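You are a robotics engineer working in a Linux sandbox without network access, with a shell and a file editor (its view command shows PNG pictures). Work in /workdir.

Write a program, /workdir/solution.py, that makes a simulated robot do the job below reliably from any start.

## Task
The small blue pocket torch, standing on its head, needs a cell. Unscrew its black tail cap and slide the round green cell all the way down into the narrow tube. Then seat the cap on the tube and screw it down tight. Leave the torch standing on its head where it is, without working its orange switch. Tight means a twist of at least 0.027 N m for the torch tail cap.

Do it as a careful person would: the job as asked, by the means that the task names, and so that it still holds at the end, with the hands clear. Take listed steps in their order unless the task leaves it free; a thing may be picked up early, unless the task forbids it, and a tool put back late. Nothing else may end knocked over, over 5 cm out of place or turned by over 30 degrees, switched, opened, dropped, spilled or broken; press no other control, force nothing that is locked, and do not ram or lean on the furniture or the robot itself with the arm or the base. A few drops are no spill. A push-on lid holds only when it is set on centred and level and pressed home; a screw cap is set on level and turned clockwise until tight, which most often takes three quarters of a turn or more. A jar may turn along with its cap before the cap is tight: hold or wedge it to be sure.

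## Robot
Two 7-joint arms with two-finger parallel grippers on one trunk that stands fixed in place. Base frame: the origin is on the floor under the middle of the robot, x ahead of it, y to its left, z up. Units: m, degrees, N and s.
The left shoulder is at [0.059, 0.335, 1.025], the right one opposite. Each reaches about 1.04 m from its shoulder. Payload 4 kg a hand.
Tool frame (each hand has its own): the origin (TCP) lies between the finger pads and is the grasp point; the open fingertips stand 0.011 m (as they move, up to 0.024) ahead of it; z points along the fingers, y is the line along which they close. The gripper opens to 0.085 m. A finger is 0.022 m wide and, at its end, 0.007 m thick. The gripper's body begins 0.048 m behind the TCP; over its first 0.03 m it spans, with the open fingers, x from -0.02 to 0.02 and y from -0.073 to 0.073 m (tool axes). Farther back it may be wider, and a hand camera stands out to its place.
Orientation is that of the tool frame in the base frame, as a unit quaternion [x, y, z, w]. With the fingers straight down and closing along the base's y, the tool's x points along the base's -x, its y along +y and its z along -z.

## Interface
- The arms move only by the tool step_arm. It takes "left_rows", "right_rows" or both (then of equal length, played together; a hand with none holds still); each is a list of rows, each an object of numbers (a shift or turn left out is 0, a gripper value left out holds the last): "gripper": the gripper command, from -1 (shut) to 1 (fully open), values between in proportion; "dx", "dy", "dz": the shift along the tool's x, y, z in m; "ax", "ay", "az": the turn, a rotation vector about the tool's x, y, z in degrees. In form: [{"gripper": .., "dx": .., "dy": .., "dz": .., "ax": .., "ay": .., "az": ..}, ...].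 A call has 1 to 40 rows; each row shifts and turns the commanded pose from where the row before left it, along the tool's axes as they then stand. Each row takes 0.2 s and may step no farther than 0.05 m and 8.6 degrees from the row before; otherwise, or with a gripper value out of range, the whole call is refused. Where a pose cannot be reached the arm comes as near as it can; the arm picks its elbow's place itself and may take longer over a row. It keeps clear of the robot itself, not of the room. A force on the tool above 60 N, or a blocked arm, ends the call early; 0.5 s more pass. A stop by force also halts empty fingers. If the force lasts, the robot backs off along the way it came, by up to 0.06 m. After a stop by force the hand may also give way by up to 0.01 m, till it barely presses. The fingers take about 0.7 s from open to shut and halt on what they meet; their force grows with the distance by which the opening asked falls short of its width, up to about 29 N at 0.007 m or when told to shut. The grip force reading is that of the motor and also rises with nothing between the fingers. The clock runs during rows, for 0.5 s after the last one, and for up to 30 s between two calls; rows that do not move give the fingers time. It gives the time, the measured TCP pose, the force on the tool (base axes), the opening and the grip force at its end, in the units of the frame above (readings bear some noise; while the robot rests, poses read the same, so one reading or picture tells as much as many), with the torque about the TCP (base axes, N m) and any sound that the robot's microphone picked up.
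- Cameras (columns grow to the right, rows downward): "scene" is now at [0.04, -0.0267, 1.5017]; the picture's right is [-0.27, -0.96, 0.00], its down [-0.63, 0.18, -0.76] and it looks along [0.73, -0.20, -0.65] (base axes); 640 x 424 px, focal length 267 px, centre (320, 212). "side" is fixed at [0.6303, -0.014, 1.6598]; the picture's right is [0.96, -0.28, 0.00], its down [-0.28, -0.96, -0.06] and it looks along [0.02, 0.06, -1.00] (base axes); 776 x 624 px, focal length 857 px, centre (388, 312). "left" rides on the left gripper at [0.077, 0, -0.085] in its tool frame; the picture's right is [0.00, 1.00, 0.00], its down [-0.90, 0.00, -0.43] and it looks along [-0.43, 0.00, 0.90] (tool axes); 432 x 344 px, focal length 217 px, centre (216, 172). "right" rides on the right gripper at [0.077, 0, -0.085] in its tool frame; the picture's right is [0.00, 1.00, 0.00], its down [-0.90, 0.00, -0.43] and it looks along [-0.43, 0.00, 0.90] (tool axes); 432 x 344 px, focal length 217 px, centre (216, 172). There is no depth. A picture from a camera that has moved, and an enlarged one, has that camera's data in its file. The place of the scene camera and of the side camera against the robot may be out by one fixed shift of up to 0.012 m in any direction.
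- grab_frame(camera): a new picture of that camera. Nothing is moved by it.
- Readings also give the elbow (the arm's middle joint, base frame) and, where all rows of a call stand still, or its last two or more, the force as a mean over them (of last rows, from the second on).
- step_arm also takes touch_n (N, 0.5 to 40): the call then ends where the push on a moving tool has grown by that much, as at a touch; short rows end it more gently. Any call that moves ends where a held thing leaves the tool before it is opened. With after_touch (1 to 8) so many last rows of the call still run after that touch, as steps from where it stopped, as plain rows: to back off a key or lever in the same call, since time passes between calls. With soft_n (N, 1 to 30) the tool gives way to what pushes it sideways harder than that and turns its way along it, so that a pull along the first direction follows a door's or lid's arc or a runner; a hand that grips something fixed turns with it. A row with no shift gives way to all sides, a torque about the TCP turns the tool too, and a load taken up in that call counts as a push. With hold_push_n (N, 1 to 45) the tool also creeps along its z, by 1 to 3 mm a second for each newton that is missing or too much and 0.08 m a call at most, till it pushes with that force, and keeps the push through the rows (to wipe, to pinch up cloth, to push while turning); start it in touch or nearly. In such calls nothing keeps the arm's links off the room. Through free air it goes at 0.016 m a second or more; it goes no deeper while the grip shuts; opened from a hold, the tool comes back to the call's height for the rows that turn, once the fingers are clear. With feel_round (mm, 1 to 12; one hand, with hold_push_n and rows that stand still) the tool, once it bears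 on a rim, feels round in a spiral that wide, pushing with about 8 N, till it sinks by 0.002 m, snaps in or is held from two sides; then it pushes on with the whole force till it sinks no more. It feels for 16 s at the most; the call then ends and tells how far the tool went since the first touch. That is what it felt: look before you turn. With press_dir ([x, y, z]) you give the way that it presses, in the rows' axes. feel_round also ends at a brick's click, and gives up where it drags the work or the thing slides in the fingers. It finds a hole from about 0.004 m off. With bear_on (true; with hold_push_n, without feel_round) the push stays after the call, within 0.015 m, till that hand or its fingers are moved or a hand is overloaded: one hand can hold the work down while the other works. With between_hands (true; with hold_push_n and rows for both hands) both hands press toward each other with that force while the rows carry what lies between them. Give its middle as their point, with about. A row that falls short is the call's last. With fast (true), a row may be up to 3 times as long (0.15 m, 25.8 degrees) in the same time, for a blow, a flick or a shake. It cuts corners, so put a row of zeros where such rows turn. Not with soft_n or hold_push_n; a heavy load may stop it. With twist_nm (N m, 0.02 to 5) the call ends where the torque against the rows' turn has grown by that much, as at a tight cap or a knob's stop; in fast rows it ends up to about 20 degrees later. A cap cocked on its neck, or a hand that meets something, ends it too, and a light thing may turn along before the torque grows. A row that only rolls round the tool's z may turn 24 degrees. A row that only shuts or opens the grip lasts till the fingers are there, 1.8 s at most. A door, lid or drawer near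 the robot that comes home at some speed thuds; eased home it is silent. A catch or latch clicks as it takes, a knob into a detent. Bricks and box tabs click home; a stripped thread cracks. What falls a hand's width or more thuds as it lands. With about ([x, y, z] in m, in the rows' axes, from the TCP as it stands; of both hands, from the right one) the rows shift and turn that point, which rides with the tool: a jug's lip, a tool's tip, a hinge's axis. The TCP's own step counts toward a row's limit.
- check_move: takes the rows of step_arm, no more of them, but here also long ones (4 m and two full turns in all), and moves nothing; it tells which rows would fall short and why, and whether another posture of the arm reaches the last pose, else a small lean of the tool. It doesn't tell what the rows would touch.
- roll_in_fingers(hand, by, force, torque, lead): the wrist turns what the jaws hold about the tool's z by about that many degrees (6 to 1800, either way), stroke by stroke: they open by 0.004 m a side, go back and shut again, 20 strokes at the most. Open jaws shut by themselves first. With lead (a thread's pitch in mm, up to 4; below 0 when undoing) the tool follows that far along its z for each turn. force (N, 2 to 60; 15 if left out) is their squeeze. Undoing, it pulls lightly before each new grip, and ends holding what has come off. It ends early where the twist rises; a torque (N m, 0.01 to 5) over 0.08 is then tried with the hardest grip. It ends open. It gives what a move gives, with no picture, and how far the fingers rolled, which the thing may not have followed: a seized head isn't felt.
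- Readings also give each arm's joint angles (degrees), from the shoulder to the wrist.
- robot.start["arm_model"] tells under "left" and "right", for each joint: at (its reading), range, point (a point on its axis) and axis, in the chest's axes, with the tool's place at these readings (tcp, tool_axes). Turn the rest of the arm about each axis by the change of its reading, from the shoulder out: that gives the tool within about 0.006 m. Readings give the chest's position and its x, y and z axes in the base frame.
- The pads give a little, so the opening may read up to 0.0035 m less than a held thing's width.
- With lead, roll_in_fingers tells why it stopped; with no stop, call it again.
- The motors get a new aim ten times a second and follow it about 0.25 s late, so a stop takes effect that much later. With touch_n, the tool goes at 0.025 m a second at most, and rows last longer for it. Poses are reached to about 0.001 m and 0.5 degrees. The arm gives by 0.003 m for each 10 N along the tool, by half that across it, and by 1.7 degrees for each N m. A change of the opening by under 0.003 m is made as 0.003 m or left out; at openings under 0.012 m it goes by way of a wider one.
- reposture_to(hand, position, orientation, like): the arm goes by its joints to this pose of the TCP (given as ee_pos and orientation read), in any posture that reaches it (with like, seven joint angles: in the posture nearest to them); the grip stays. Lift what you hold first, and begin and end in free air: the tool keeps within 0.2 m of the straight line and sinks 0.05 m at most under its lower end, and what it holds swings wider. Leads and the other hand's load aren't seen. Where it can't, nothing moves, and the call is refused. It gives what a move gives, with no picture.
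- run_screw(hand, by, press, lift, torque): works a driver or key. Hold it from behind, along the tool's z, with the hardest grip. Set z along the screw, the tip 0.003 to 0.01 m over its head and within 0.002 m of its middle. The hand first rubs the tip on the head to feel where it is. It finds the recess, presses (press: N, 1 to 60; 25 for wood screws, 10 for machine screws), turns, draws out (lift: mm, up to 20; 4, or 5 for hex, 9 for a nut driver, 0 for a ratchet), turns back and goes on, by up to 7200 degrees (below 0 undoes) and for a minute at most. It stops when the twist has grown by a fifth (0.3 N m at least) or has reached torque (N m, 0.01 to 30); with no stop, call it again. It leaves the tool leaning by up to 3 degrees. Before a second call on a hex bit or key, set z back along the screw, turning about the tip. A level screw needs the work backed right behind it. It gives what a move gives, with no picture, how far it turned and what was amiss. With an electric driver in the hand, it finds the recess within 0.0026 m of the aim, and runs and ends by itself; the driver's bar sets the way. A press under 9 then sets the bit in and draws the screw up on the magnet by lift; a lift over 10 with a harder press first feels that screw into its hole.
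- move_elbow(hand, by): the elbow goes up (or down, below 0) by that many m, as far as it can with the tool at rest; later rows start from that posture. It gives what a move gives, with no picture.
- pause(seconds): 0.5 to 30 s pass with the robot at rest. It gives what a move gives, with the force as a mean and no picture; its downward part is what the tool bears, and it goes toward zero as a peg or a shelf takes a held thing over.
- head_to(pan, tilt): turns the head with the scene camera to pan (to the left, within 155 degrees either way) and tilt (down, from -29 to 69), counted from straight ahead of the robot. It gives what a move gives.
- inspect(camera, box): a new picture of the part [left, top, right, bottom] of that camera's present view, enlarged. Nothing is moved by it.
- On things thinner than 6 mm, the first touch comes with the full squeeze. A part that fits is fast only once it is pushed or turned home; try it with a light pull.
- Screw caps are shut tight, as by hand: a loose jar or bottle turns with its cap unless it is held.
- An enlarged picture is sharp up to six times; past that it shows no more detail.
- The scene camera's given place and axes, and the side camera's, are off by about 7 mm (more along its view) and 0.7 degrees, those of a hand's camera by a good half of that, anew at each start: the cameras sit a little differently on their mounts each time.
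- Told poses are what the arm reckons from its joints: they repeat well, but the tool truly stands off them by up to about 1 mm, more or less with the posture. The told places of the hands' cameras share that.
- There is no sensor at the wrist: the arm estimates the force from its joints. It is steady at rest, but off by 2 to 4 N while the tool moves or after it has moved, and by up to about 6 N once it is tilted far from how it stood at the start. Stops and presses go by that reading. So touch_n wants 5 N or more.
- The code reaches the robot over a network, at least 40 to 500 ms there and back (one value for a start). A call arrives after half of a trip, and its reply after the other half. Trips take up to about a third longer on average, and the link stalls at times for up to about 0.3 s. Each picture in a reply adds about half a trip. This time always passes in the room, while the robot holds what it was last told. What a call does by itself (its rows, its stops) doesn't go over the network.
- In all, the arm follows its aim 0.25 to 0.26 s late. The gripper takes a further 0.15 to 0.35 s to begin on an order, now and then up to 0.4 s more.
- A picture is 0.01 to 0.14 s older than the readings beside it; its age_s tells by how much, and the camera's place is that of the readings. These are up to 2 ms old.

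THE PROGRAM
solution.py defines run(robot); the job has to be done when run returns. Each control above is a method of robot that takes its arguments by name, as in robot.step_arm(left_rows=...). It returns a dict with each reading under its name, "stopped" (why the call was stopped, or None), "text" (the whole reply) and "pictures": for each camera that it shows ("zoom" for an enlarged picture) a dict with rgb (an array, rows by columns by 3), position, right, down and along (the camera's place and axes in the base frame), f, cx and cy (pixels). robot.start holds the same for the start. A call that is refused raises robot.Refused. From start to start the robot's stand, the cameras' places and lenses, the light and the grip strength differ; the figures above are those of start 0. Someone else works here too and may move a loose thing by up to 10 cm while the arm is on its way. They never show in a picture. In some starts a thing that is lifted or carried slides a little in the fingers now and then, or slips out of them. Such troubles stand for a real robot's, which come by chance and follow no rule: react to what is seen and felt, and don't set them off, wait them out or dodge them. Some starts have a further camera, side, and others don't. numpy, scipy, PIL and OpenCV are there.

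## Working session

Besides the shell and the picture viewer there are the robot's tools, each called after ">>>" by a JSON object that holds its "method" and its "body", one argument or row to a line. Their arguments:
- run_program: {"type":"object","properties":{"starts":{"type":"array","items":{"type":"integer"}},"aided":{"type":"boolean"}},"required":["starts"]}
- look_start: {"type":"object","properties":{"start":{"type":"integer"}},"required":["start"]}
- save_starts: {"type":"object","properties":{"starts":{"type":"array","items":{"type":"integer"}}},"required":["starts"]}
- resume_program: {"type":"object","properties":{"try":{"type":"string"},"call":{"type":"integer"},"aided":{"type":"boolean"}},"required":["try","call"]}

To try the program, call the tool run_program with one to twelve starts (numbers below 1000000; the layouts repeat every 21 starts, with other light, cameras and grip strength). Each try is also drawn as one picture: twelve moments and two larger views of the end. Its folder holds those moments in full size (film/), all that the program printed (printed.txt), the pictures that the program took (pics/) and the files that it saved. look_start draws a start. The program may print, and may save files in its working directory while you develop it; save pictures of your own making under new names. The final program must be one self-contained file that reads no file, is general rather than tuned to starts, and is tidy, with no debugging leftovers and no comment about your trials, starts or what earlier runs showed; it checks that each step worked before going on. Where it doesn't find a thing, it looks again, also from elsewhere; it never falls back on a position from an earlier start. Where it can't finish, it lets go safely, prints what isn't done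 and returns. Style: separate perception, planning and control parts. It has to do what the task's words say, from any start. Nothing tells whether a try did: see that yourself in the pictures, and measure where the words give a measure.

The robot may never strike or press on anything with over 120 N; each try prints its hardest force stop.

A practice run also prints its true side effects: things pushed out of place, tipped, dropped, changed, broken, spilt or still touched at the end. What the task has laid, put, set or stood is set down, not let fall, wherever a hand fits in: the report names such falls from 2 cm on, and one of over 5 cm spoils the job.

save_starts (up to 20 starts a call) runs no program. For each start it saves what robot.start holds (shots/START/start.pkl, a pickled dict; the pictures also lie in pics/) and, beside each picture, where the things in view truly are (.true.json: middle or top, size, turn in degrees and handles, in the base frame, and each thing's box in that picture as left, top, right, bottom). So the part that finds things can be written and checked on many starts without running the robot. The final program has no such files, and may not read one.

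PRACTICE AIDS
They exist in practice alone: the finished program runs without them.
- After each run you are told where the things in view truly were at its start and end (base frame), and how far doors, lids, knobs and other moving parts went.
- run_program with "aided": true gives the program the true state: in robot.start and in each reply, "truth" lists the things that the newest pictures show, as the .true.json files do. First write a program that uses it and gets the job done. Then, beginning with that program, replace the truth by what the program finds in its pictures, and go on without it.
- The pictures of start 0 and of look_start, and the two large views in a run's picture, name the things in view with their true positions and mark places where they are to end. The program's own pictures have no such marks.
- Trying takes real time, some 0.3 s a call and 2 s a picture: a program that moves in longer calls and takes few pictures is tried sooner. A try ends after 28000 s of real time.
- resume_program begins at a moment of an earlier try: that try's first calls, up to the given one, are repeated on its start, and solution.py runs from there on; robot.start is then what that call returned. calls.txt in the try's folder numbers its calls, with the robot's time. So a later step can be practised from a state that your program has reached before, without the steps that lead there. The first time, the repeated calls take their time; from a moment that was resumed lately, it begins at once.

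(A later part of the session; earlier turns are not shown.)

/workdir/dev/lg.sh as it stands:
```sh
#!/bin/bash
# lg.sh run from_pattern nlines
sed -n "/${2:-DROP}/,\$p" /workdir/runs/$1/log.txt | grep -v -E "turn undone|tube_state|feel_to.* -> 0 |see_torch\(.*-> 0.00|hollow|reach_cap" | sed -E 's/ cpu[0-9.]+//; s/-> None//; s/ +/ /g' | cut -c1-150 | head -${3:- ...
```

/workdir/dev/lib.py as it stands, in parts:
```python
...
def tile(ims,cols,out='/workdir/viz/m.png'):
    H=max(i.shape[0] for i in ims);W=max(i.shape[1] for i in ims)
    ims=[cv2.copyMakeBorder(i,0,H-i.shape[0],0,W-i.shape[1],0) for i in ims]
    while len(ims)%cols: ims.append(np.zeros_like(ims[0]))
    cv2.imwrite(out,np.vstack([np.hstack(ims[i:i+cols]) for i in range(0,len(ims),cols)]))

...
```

```bash
cd /workdir; dev/lg.sh 027_start8 search_torch 60; echo; dev/lg.sh 027_start9 search_torch 60; cat runs/026_start8/printed.txt; grep -c . runs/026_start8/calls.txt; ls runs/026_start8 runs/026_start8/pics | head -30
```

```text
 2.2 search_torch() -> [763. 37. 831.8] v3
 6.2 view_from(right [763. 37. 801.8] 0.25 90) el 1.42 1.31 R[-22, 68, 10, 41, 104] L[-38, 86, 12, 79, 143] v3
 6.2 see_torch(right) -> 0.03669 [728.7 49.2 836.8] q0.78 T [730. 50. 798.] y-90.0 t0 v4
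 8.3 view_from(right [728.7 49.2 806.8] 0.25 90) el 1.42 1.34 R[-21, 75, 10, 37, 100] L[-38, 86, 12, 79, 143] v4
 13.1 view_from(right [ 689. -120.8 760.4] 0.36 0) el 1.42 1.39 R[-6, 81, -18, 48, 46] L[-38, 86, 12, 79, 143] v6
 15.4 view_from(right [689. -10.8 760.4] 0.36 0) el 1.42 1.38 R[-3, 75, -13, 47, 31] L[-38, 86, 12, 79, 143] v7
 15.4 study(right cell [ 708.7 -105.6 767.4]) -> True [ 709.3 -100.5 767.4] ax(y-90 t90.0) T [ 710. -100. 767.] y90.0 t0 v9
 15.4 survey() el 1.42 1.38 R[-3, 75, -13, 47, 31] L[-38, 86, 12, 79, 143] v9
 34.4 view_from(right [730.8 50.5 815.7] 0.2 90) el 1.10 1.30 R[-21, 70, 11, 37, 102] v13
 74.3 cap_comes_off() -> False v15
 84.7 cap_comes_off() -> True v15
 86.2 unscrew() el 1.10 1.23 R[-17, 45, -11, 57, 59] v15
 90.7 feel_to(F[715.6 -24.7 787.5] [75. 75. 30.] 5) -> 0.002606 v15
 93.5 study(right cap [717.5 -19.9 770.1]) -> True [717.6 -18.6 768.6] ax(y0 t0.0) T [718. -18. 768.] y-73.0 t0 v16
 93.5 put_down(right F[715.6 -24.7 788.5] [75. 75. 30.]) el 1.10 1.24 R[-20, 60, -12, 47, 68] v16
 97.4 study(right cell [ 709.3 -100.5 767.4]) -> True [ 710.1 -100.8 767.4] ax(y-90 t90.0) T [ 710. -100. 767.] y90.0 t0 v19
 103.2 pick_up(right cell G(y90 p55 w0.014 c0.67)) el 1.10 1.12 R[-41, 54, -16, 60, 106] v19
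 stopped: stopped in row 7 (right hand): the held thing left the tool; the commanded pose is now the measured one
 105.8 bring_over_mouth(cell [..] 0.004) -> EXC v19
Setback: the cell slipped out of the fingers.
 112.5 view_from(right [ 710.2 -100.3 760.6] 0.3 0) el 1.10 1.36 R[-4, 81, -20, 41, 46] v20
 112.5 study(right cell [ 723.7 -106.4 767.6]) -> False None T [ 724. -102. 767.] y93.0 t52 v22
 112.5 study(right cell [ 723.6 -105.8 767.6]) -> False None T [ 724. -102. 767.] y93.0 t52 v24
 112.5 study(right cell [895.2 0.9 767.6]) -> False None T [ 724. -102. 767.] y93.0 t52 v25
 117.9 view_from(right [ 723.9 -101.9 760.6] 0.3 70) el 1.10 1.37 R[-23, 90, -3, 32, 103] v25
 117.9 study(right cell [ 723.2 -107.9 767.6]) -> True [ 722.5 -102.8 767.6] ax(y-88 t90.0) T [ 724. -102. 767.] y93.0 t52 v27
 117.9 search(cell) v27
 122.1 study(right cell [ 722.5 -102.8 767.6]) -> True [ 723.9 -102.1 767.6] ax(y-87 t90.0) T [ 724. -102. 767.] y93.0 t52 v28
 128.2 pick_up(right cell G(y92 p55 w0.014 c0.68)) el 1.10 1.10 R[-38, 44, -18, 69, 106] v28
 135.3 see_held(cell) -> [727.2 48.3 874. ] ax(y32 t0.5) q0.39 off [-1.8 -0.9 37.4] T [728. 49. 871.] y-134.0 t90 v30
 137.6 see_held(cell) -> [728.8 49.7 866.2] ax(y-98 t0.3) q0.36 off [-0.3 0.4 29.6] T [730. 50. 863.] y45.0 t90 v32
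 137.6 bring_over_mouth(cell [..] 0.004) el 1.10 1.31 R[3, 74, 20, 26, 145] v32
 150.2 study(right cap [717.6 -18.6 768.6]) -> True [717.5 -18.8 768.6] ax(y0 t0.0) T [718. -18. 768.] y-73.0 t0 v35
 156.5 pick_up(right cap G(y75 p30 w0.0248 c0.15)) el 1.10 1.23 R[-5, 60, -29, 48, 79] v35
 159.8 see_held(cap) -> [729.1 48.7 859.8] ax(y76 t1.9) q0.54 off [ 0. -0.6 23.2] T [729. 50. 860.] y-73.0 t0 v37
 159.8 bring_over_mouth(cap [..] 0.007) el 1.10 1.23 R[-1, 46, -28, 59, 67] v37
 164.9 see_cap() -> [729.1 49.8 846.6] ax(y44 t2.1) q0.71 off [ 0.1 0.5 10. ] T [730. 50. 846.] y-73.0 t0 v39
 235.5 screw_down() -> True el 1.10 1.27 R[4, 58, -28, 46, 49] v63
 235.5 see_cap() -> [729.3 49.7 844.6] ax(y22 t2.4) q0.69 off [0.2 0.4 8. ] T [730. 50. 844.] y-73.0 t0 v65
 242.7 release_torch() v65
 246.2 clear_hands() el 1.38 1.39 R[-13, 92, -41, 47, 89] L[18, 89, -55, 66, 106] v66
The cell is in and the cap is tight.

 2.3 search_torch() -> [754.4 106.7 834.6] v3
 6.5 view_from(right [754.4 106.7 804.6] 0.25 90) el 1.41 1.27 R[-42, 61, 37, 48, 83] L[83, 90, 25, 93, 135] v3
 6.5 see_torch(right) -> 0.0216 [733.8 100.1 833.8] q0.83 T [730. 100. 798.] y-90.0 t0 v4
 11.3 view_from(right [693.8 -69.9 757.8] 0.36 0) el 1.41 1.37 R[-33, 77, 9, 46, 22] L[83, 90, 25, 93, 135] v5
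 13.6 view_from(right [693.8 40.1 757.8] 0.36 0) el 1.41 1.35 R[-27, 68, 12, 49, 10] L[83, 90, 25, 93, 135] v6
 13.6 study(right cell [709.9 -58.5 764.8]) -> True [712.9 -53.9 764.8] ax(y-90 t90.0) T [710. -50. 767.] y90.0 t0 v8
 13.6 survey() el 1.41 1.35 R[-27, 68, 12, 49, 10] L[83, 90, 25, 93, 135] v8
 34.0 view_from(right [730.6 100.5 815.8] 0.2 90) el 1.07 1.26 R[-40, 63, 38, 44, 83] v12
 75.0 cap_comes_off() -> False v14
 85.2 cap_comes_off() -> True v14
 86.8 unscrew() el 1.07 1.18 R[-43, 35, 19, 61, 45] v14
 93.8 study(right cap [721. 30.9 765.4]) -> True [720.8 27.7 766.4] ax(y0 t0.0) T [719. 28. 768.] y-71.0 t0 v15
 93.8 put_down(right F[719.6 25.9 786.4] [75. 75. 30.]) el 1.07 1.18 R[-44, 53, 20, 49, 48] v15
 98.8 study(right cell [712.9 -53.9 764.8]) -> False None T [657. -86. 767.] y128.0 t147 v18
 98.8 pick_up(right cell G(y90 p55 w0.014 c0.67)) -> EXC v18
Setback: the cell wasn't where it had been.
 105.8 view_from(right [712.9 -53.9 758.4] 0.3 0) el 1.06 1.34 R[-32, 77, 13, 40, 19] v19
 105.8 study(right cell [661.6 -92.1 765.4]) -> True [658.9 -89. 765.4] ax(y-52 t90.0) T [657. -86. 767.] y128.0 t147 v21
 105.8 search(cell) v21
 110.3 study(right cell [658.9 -89. 765.4]) -> True [658.5 -86.1 765.4] ax(y-52 t90.0) T [657. -86. 767.] y128.0 t147 v22
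 116.5 pick_up(right cell G(y100 p55 w0.014 c2.56)) el 1.07 1.05 R[-67, 55, 16, 66, 94] v22
 124.0 see_held(cell) -> [734.9 99.5 865. ] ax(y109 t0.3) q0.53 off [ 1.7 -0.3 30.6] T [732. 99. 864.] y-75.0 t89 v24
 126.3 see_held(cell) -> [732.9 99.7 864.1] ax(y113 t0.3) q0.52 off [-0.3 -0.2 29.7] T [730. 99. 863.] y-75.0 t89 v26
 126.3 bring_over_mouth(cell [..] 0.004) el 1.07 1.28 R[-11, 63, 38, 37, 133] v26
 139.2 study(right cap [720.8 27.7 766.4]) -> True [720.7 27.6 766.4] ax(y0 t0.0) T [719. 28. 768.] y-71.0 t0 v29
 145.7 pick_up(right cap G(y75 p30 w0.0248 c0.15)) el 1.07 1.21 R[-17, 55, -13, 46, 66] v29
 149.1 see_held(cap) -> [733.6 100.5 857.5] ax(y-99 t1.5) q0.52 off [ 0.5 0.6 23. ] T [732. 101. 859.] y-72.0 t0 v31
 151.5 see_held(cap) -> [732.7 99.7 849.1] ax(y-126 t0.7) q0.50 off [-0.4 -0.1 14.7] T [732. 100. 851.] y-72.0 t1 v33
 151.5 bring_over_mouth(cap [..] 0.007) el 1.07 1.20 R[-14, 35, -10, 61, 54] v33
 156.7 see_cap() -> [733.4 99.6 843.9] ax(y114 t3.4) q0.58 off [ 0.3 -0.2 9.4] T [730. 100. 847.] y-73.0 t1 v35
 230.1 screw_down() -> True el 1.07 1.23 R[-12, 44, -10, 52, 46] v57
 230.1 see_cap() -> [732.8 100.6 842.3] ax(y21 t0.9) q0.54 off [-0.3 0.7 7.9] T [730. 101. 844.] y-77.0 t1 v59
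 237.6 release_torch() v59
 245.5 go_home() v60
 250.0 clear_hands() el 1.32 1.38 R[-32, 91, -24, 39, 71] L[118, 86, 3, 53, 69] v60
The cell is in and the cap is tight.
Setback: the cell couldn't be made out in the fingers.
Setback: the cell couldn't be centred over the tube.
The cell is in and the cap is tight.
227
runs/026_start8:
calls.txt
film
film.png
pics
printed.txt
solution.py

runs/026_start8/pics:
000_left.json
000_left.png
000_right.json
000_right.png
000_scene.json
000_scene.png
000_side.json
000_side.png
001_zoom.json
001_zoom.png
002_zoom.json
002_zoom.png
004_zoom.json
004_zoom.png
008_zoom.json
008_zoom.png
011_zoom.json
011_zoom.png
012_right.json
012_right.png
016_right.json
```

```bash
cd /workdir; sed -n 60,150p runs/026_start8/calls.txt | cut -c1-130; ls runs/026_start8/pics | grep png | tr '\n' ' '
```

```text
60 90.4 s step_arm
61 92.0 s step_arm
62 93.3 s step_arm
63 93.6 s inspect
64 94.2 s inspect
65 94.6 s inspect
66 95.4 s check_move
67 97.3 s step_arm
68 97.6 s inspect
69 98.9 s step_arm
70 100.6 s step_arm
71 102.2 s step_arm
72 103.1 s step_arm
73 103.5 s check_move
74 110.3 s step_arm
75 110.5 s inspect
76 110.9 s inspect
77 112.6 s step_arm
78 112.9 s check_move
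79 118.2 s step_arm
80 119.8 s step_arm
81 121.0 s step_arm
82 122.4 s step_arm
83 123.8 s step_arm
84 124.0 s inspect
85 125.7 s step_arm
86 127.1 s step_arm
87 127.3 s inspect
88 128.3 s check_move
89 130.0 s step_arm
90 130.2 s inspect
91 131.7 s step_arm
92 133.4 s step_arm
93 134.8 s step_arm
94 135.7 s step_arm
95 136.2 s check_move
96 142.7 s step_arm
97 143.0 s inspect
98 143.3 s inspect
99 145.0 s step_arm
100 145.3 s inspect
101 145.6 s inspect
102 147.2 s step_arm
103 147.5 s inspect
104 147.8 s inspect
105 149.3 s step_arm
106 149.6 s inspect
107 150.0 s inspect
108 151.5 s step_arm
109 151.7 s inspect
110 152.1 s inspect
111 153.5 s step_arm
112 153.8 s inspect
113 154.2 s inspect
114 155.6 s step_arm
115 156.9 s step_arm
116 157.3 s check_move
117 162.5 s step_arm
118 163.9 s step_arm
119 165.7 s step_arm
120 167.0 s step_arm
121 167.3 s inspect
122 169.1 s step_arm
123 170.4 s step_arm
124 170.7 s inspect
125 171.6 s check_move
126 172.8 s step_arm
127 173.0 s inspect
128 174.4 s step_arm
129 176.2 s step_arm
130 177.7 s step_arm
131 178.7 s step_arm
132 179.1 s check_move
133 185.6 s step_arm
134 185.9 s inspect
135 186.3 s inspect
136 187.7 s step_arm
137 187.9 s inspect
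138 188.3 s inspect
139 191.2 s step_arm
140 192.3 s step_arm
141 193.7 s step_arm
142 193.9 s inspect
143 194.3 s inspect
144 195.4 s check_move
145 200.0 s step_arm
146 200.2 s inspect
147 201.9 s step_arm
148 203.6 s step_arm
149 205.2 s step_arm
150 206.1 s step_arm
000_left.png 000_right.png 000_scene.png 000_side.png 001_zoom.png 002_zoom.png 004_zoom.png 008_zoom.png 011_zoom.png 012_right.png 016_right.png 019_right.png 020_zoom.png 025_zoom.png 027_zoom.png 030_zoom.png 032_zoom.png 036_zoom.png 037_zoom.png 077_zoom.png 078_zoom.png 079_zoom.png 083_zoom.png 092_zoom.png 093_zoom.png 102_zoom.png 106_zoom.png 109_zoom.png 118_zoom.png 119_zoom.png 121_zoom.png 122_zoom.png 124_zoom.png 125_zoom.png 127_zoom.png 128_zoom.png 131_zoom.png 132_zoom.png 134_zoom.png 135_zoom.png 144_zoom.png 147_zoom.png 151_zoom.png 159_zoom.png 160_zoom.png 162_zoom.png 163_zoom.png 167_zoom.png 168_zoom.png 172_zoom.png 179_zoom.png 180_zoom.png 185_zoom.png 186_zoom.png 210_zoom.png 211_zoom.png 213_zoom.png 214_zoom.png 216_zoom.png 217_zoom.png 219_zoom.png 220_zoom.png 223_zoom.png 224_zoom.png 226_zoom.png 227_zoom.png 229_zoom.png 230_zoom.png 232_zoom.png 233_zoom.png 235_zoom.png 236_zoom.png 241_zoom.png 242_zoom.png 244_zoom.png 245_zoom.png 247_zoom.png 248_zoom.png 251_zoom.png 252_zoom.png 258_zoom.png 
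```

View /workdir/runs/026_start8/film.png

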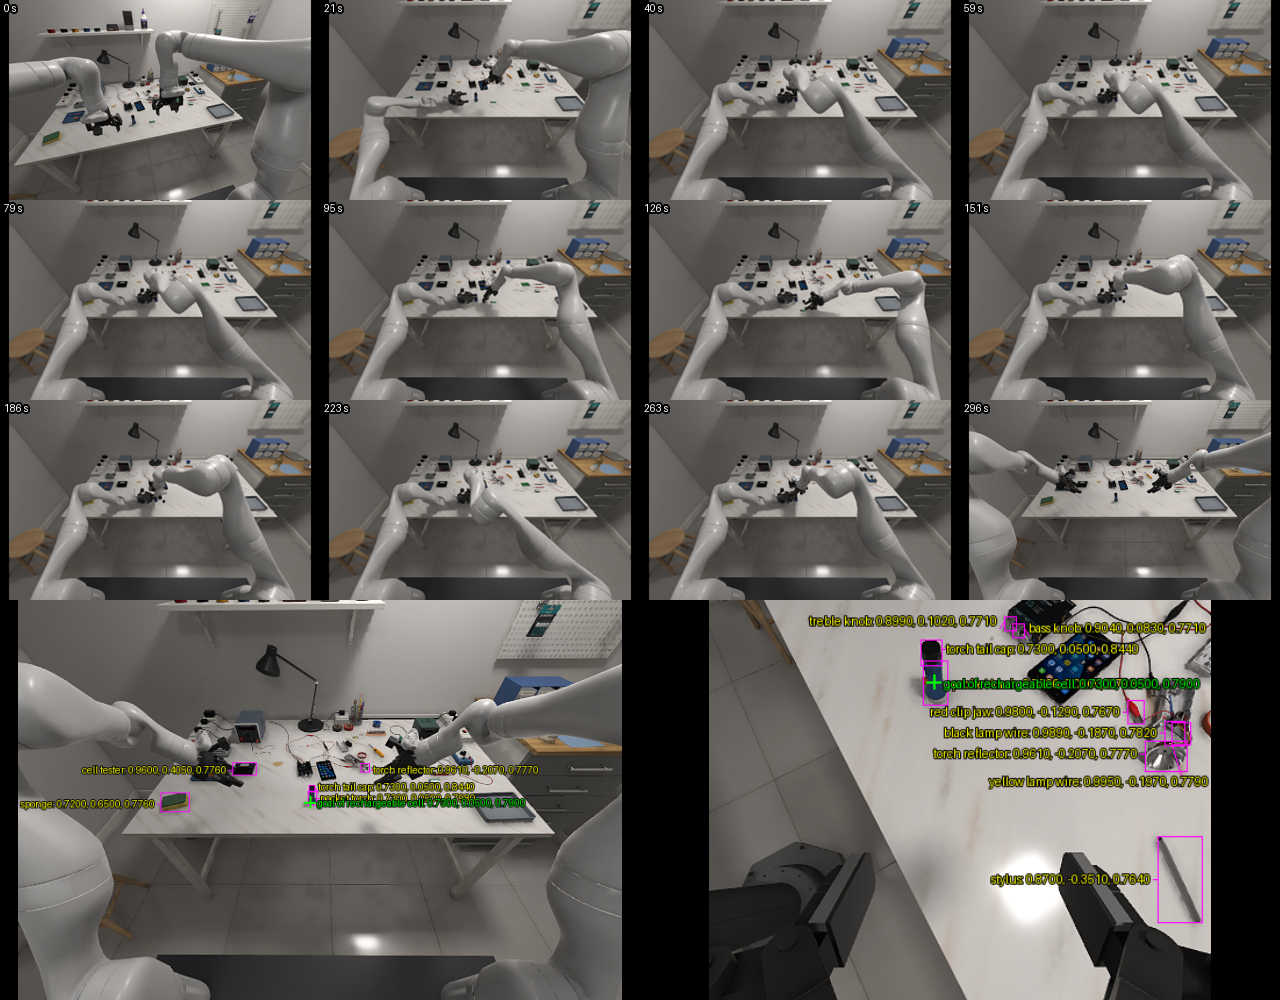

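```bash
cd /workdir; cat > dev/pp.py <<'E'
import sys,cv2,numpy as np,glob
from lib import tile
run=sys.argv[1]; z=float(sys.argv[2]); ims=[]
for n in sys.argv[3:]:
    f=glob.glob(f'/workdir/runs/{run}/pics/{int(n):03d}_*.png')[0]; im=cv2.resize(cv2.imread(f),None,fx=z,fy=z,interpolation=cv2.INTER_AREA); cv2.putText(im,n,(4,14),0,0.5,(255,0,0),1); ims.append(im)
tile(ims,min(len(ims),int(1800/(432*z))))
E
cd dev; python pp.py 026_start8 1 92 93 118 119 121 122 124 125 131 132 134 135
```

```text
(no output)
```

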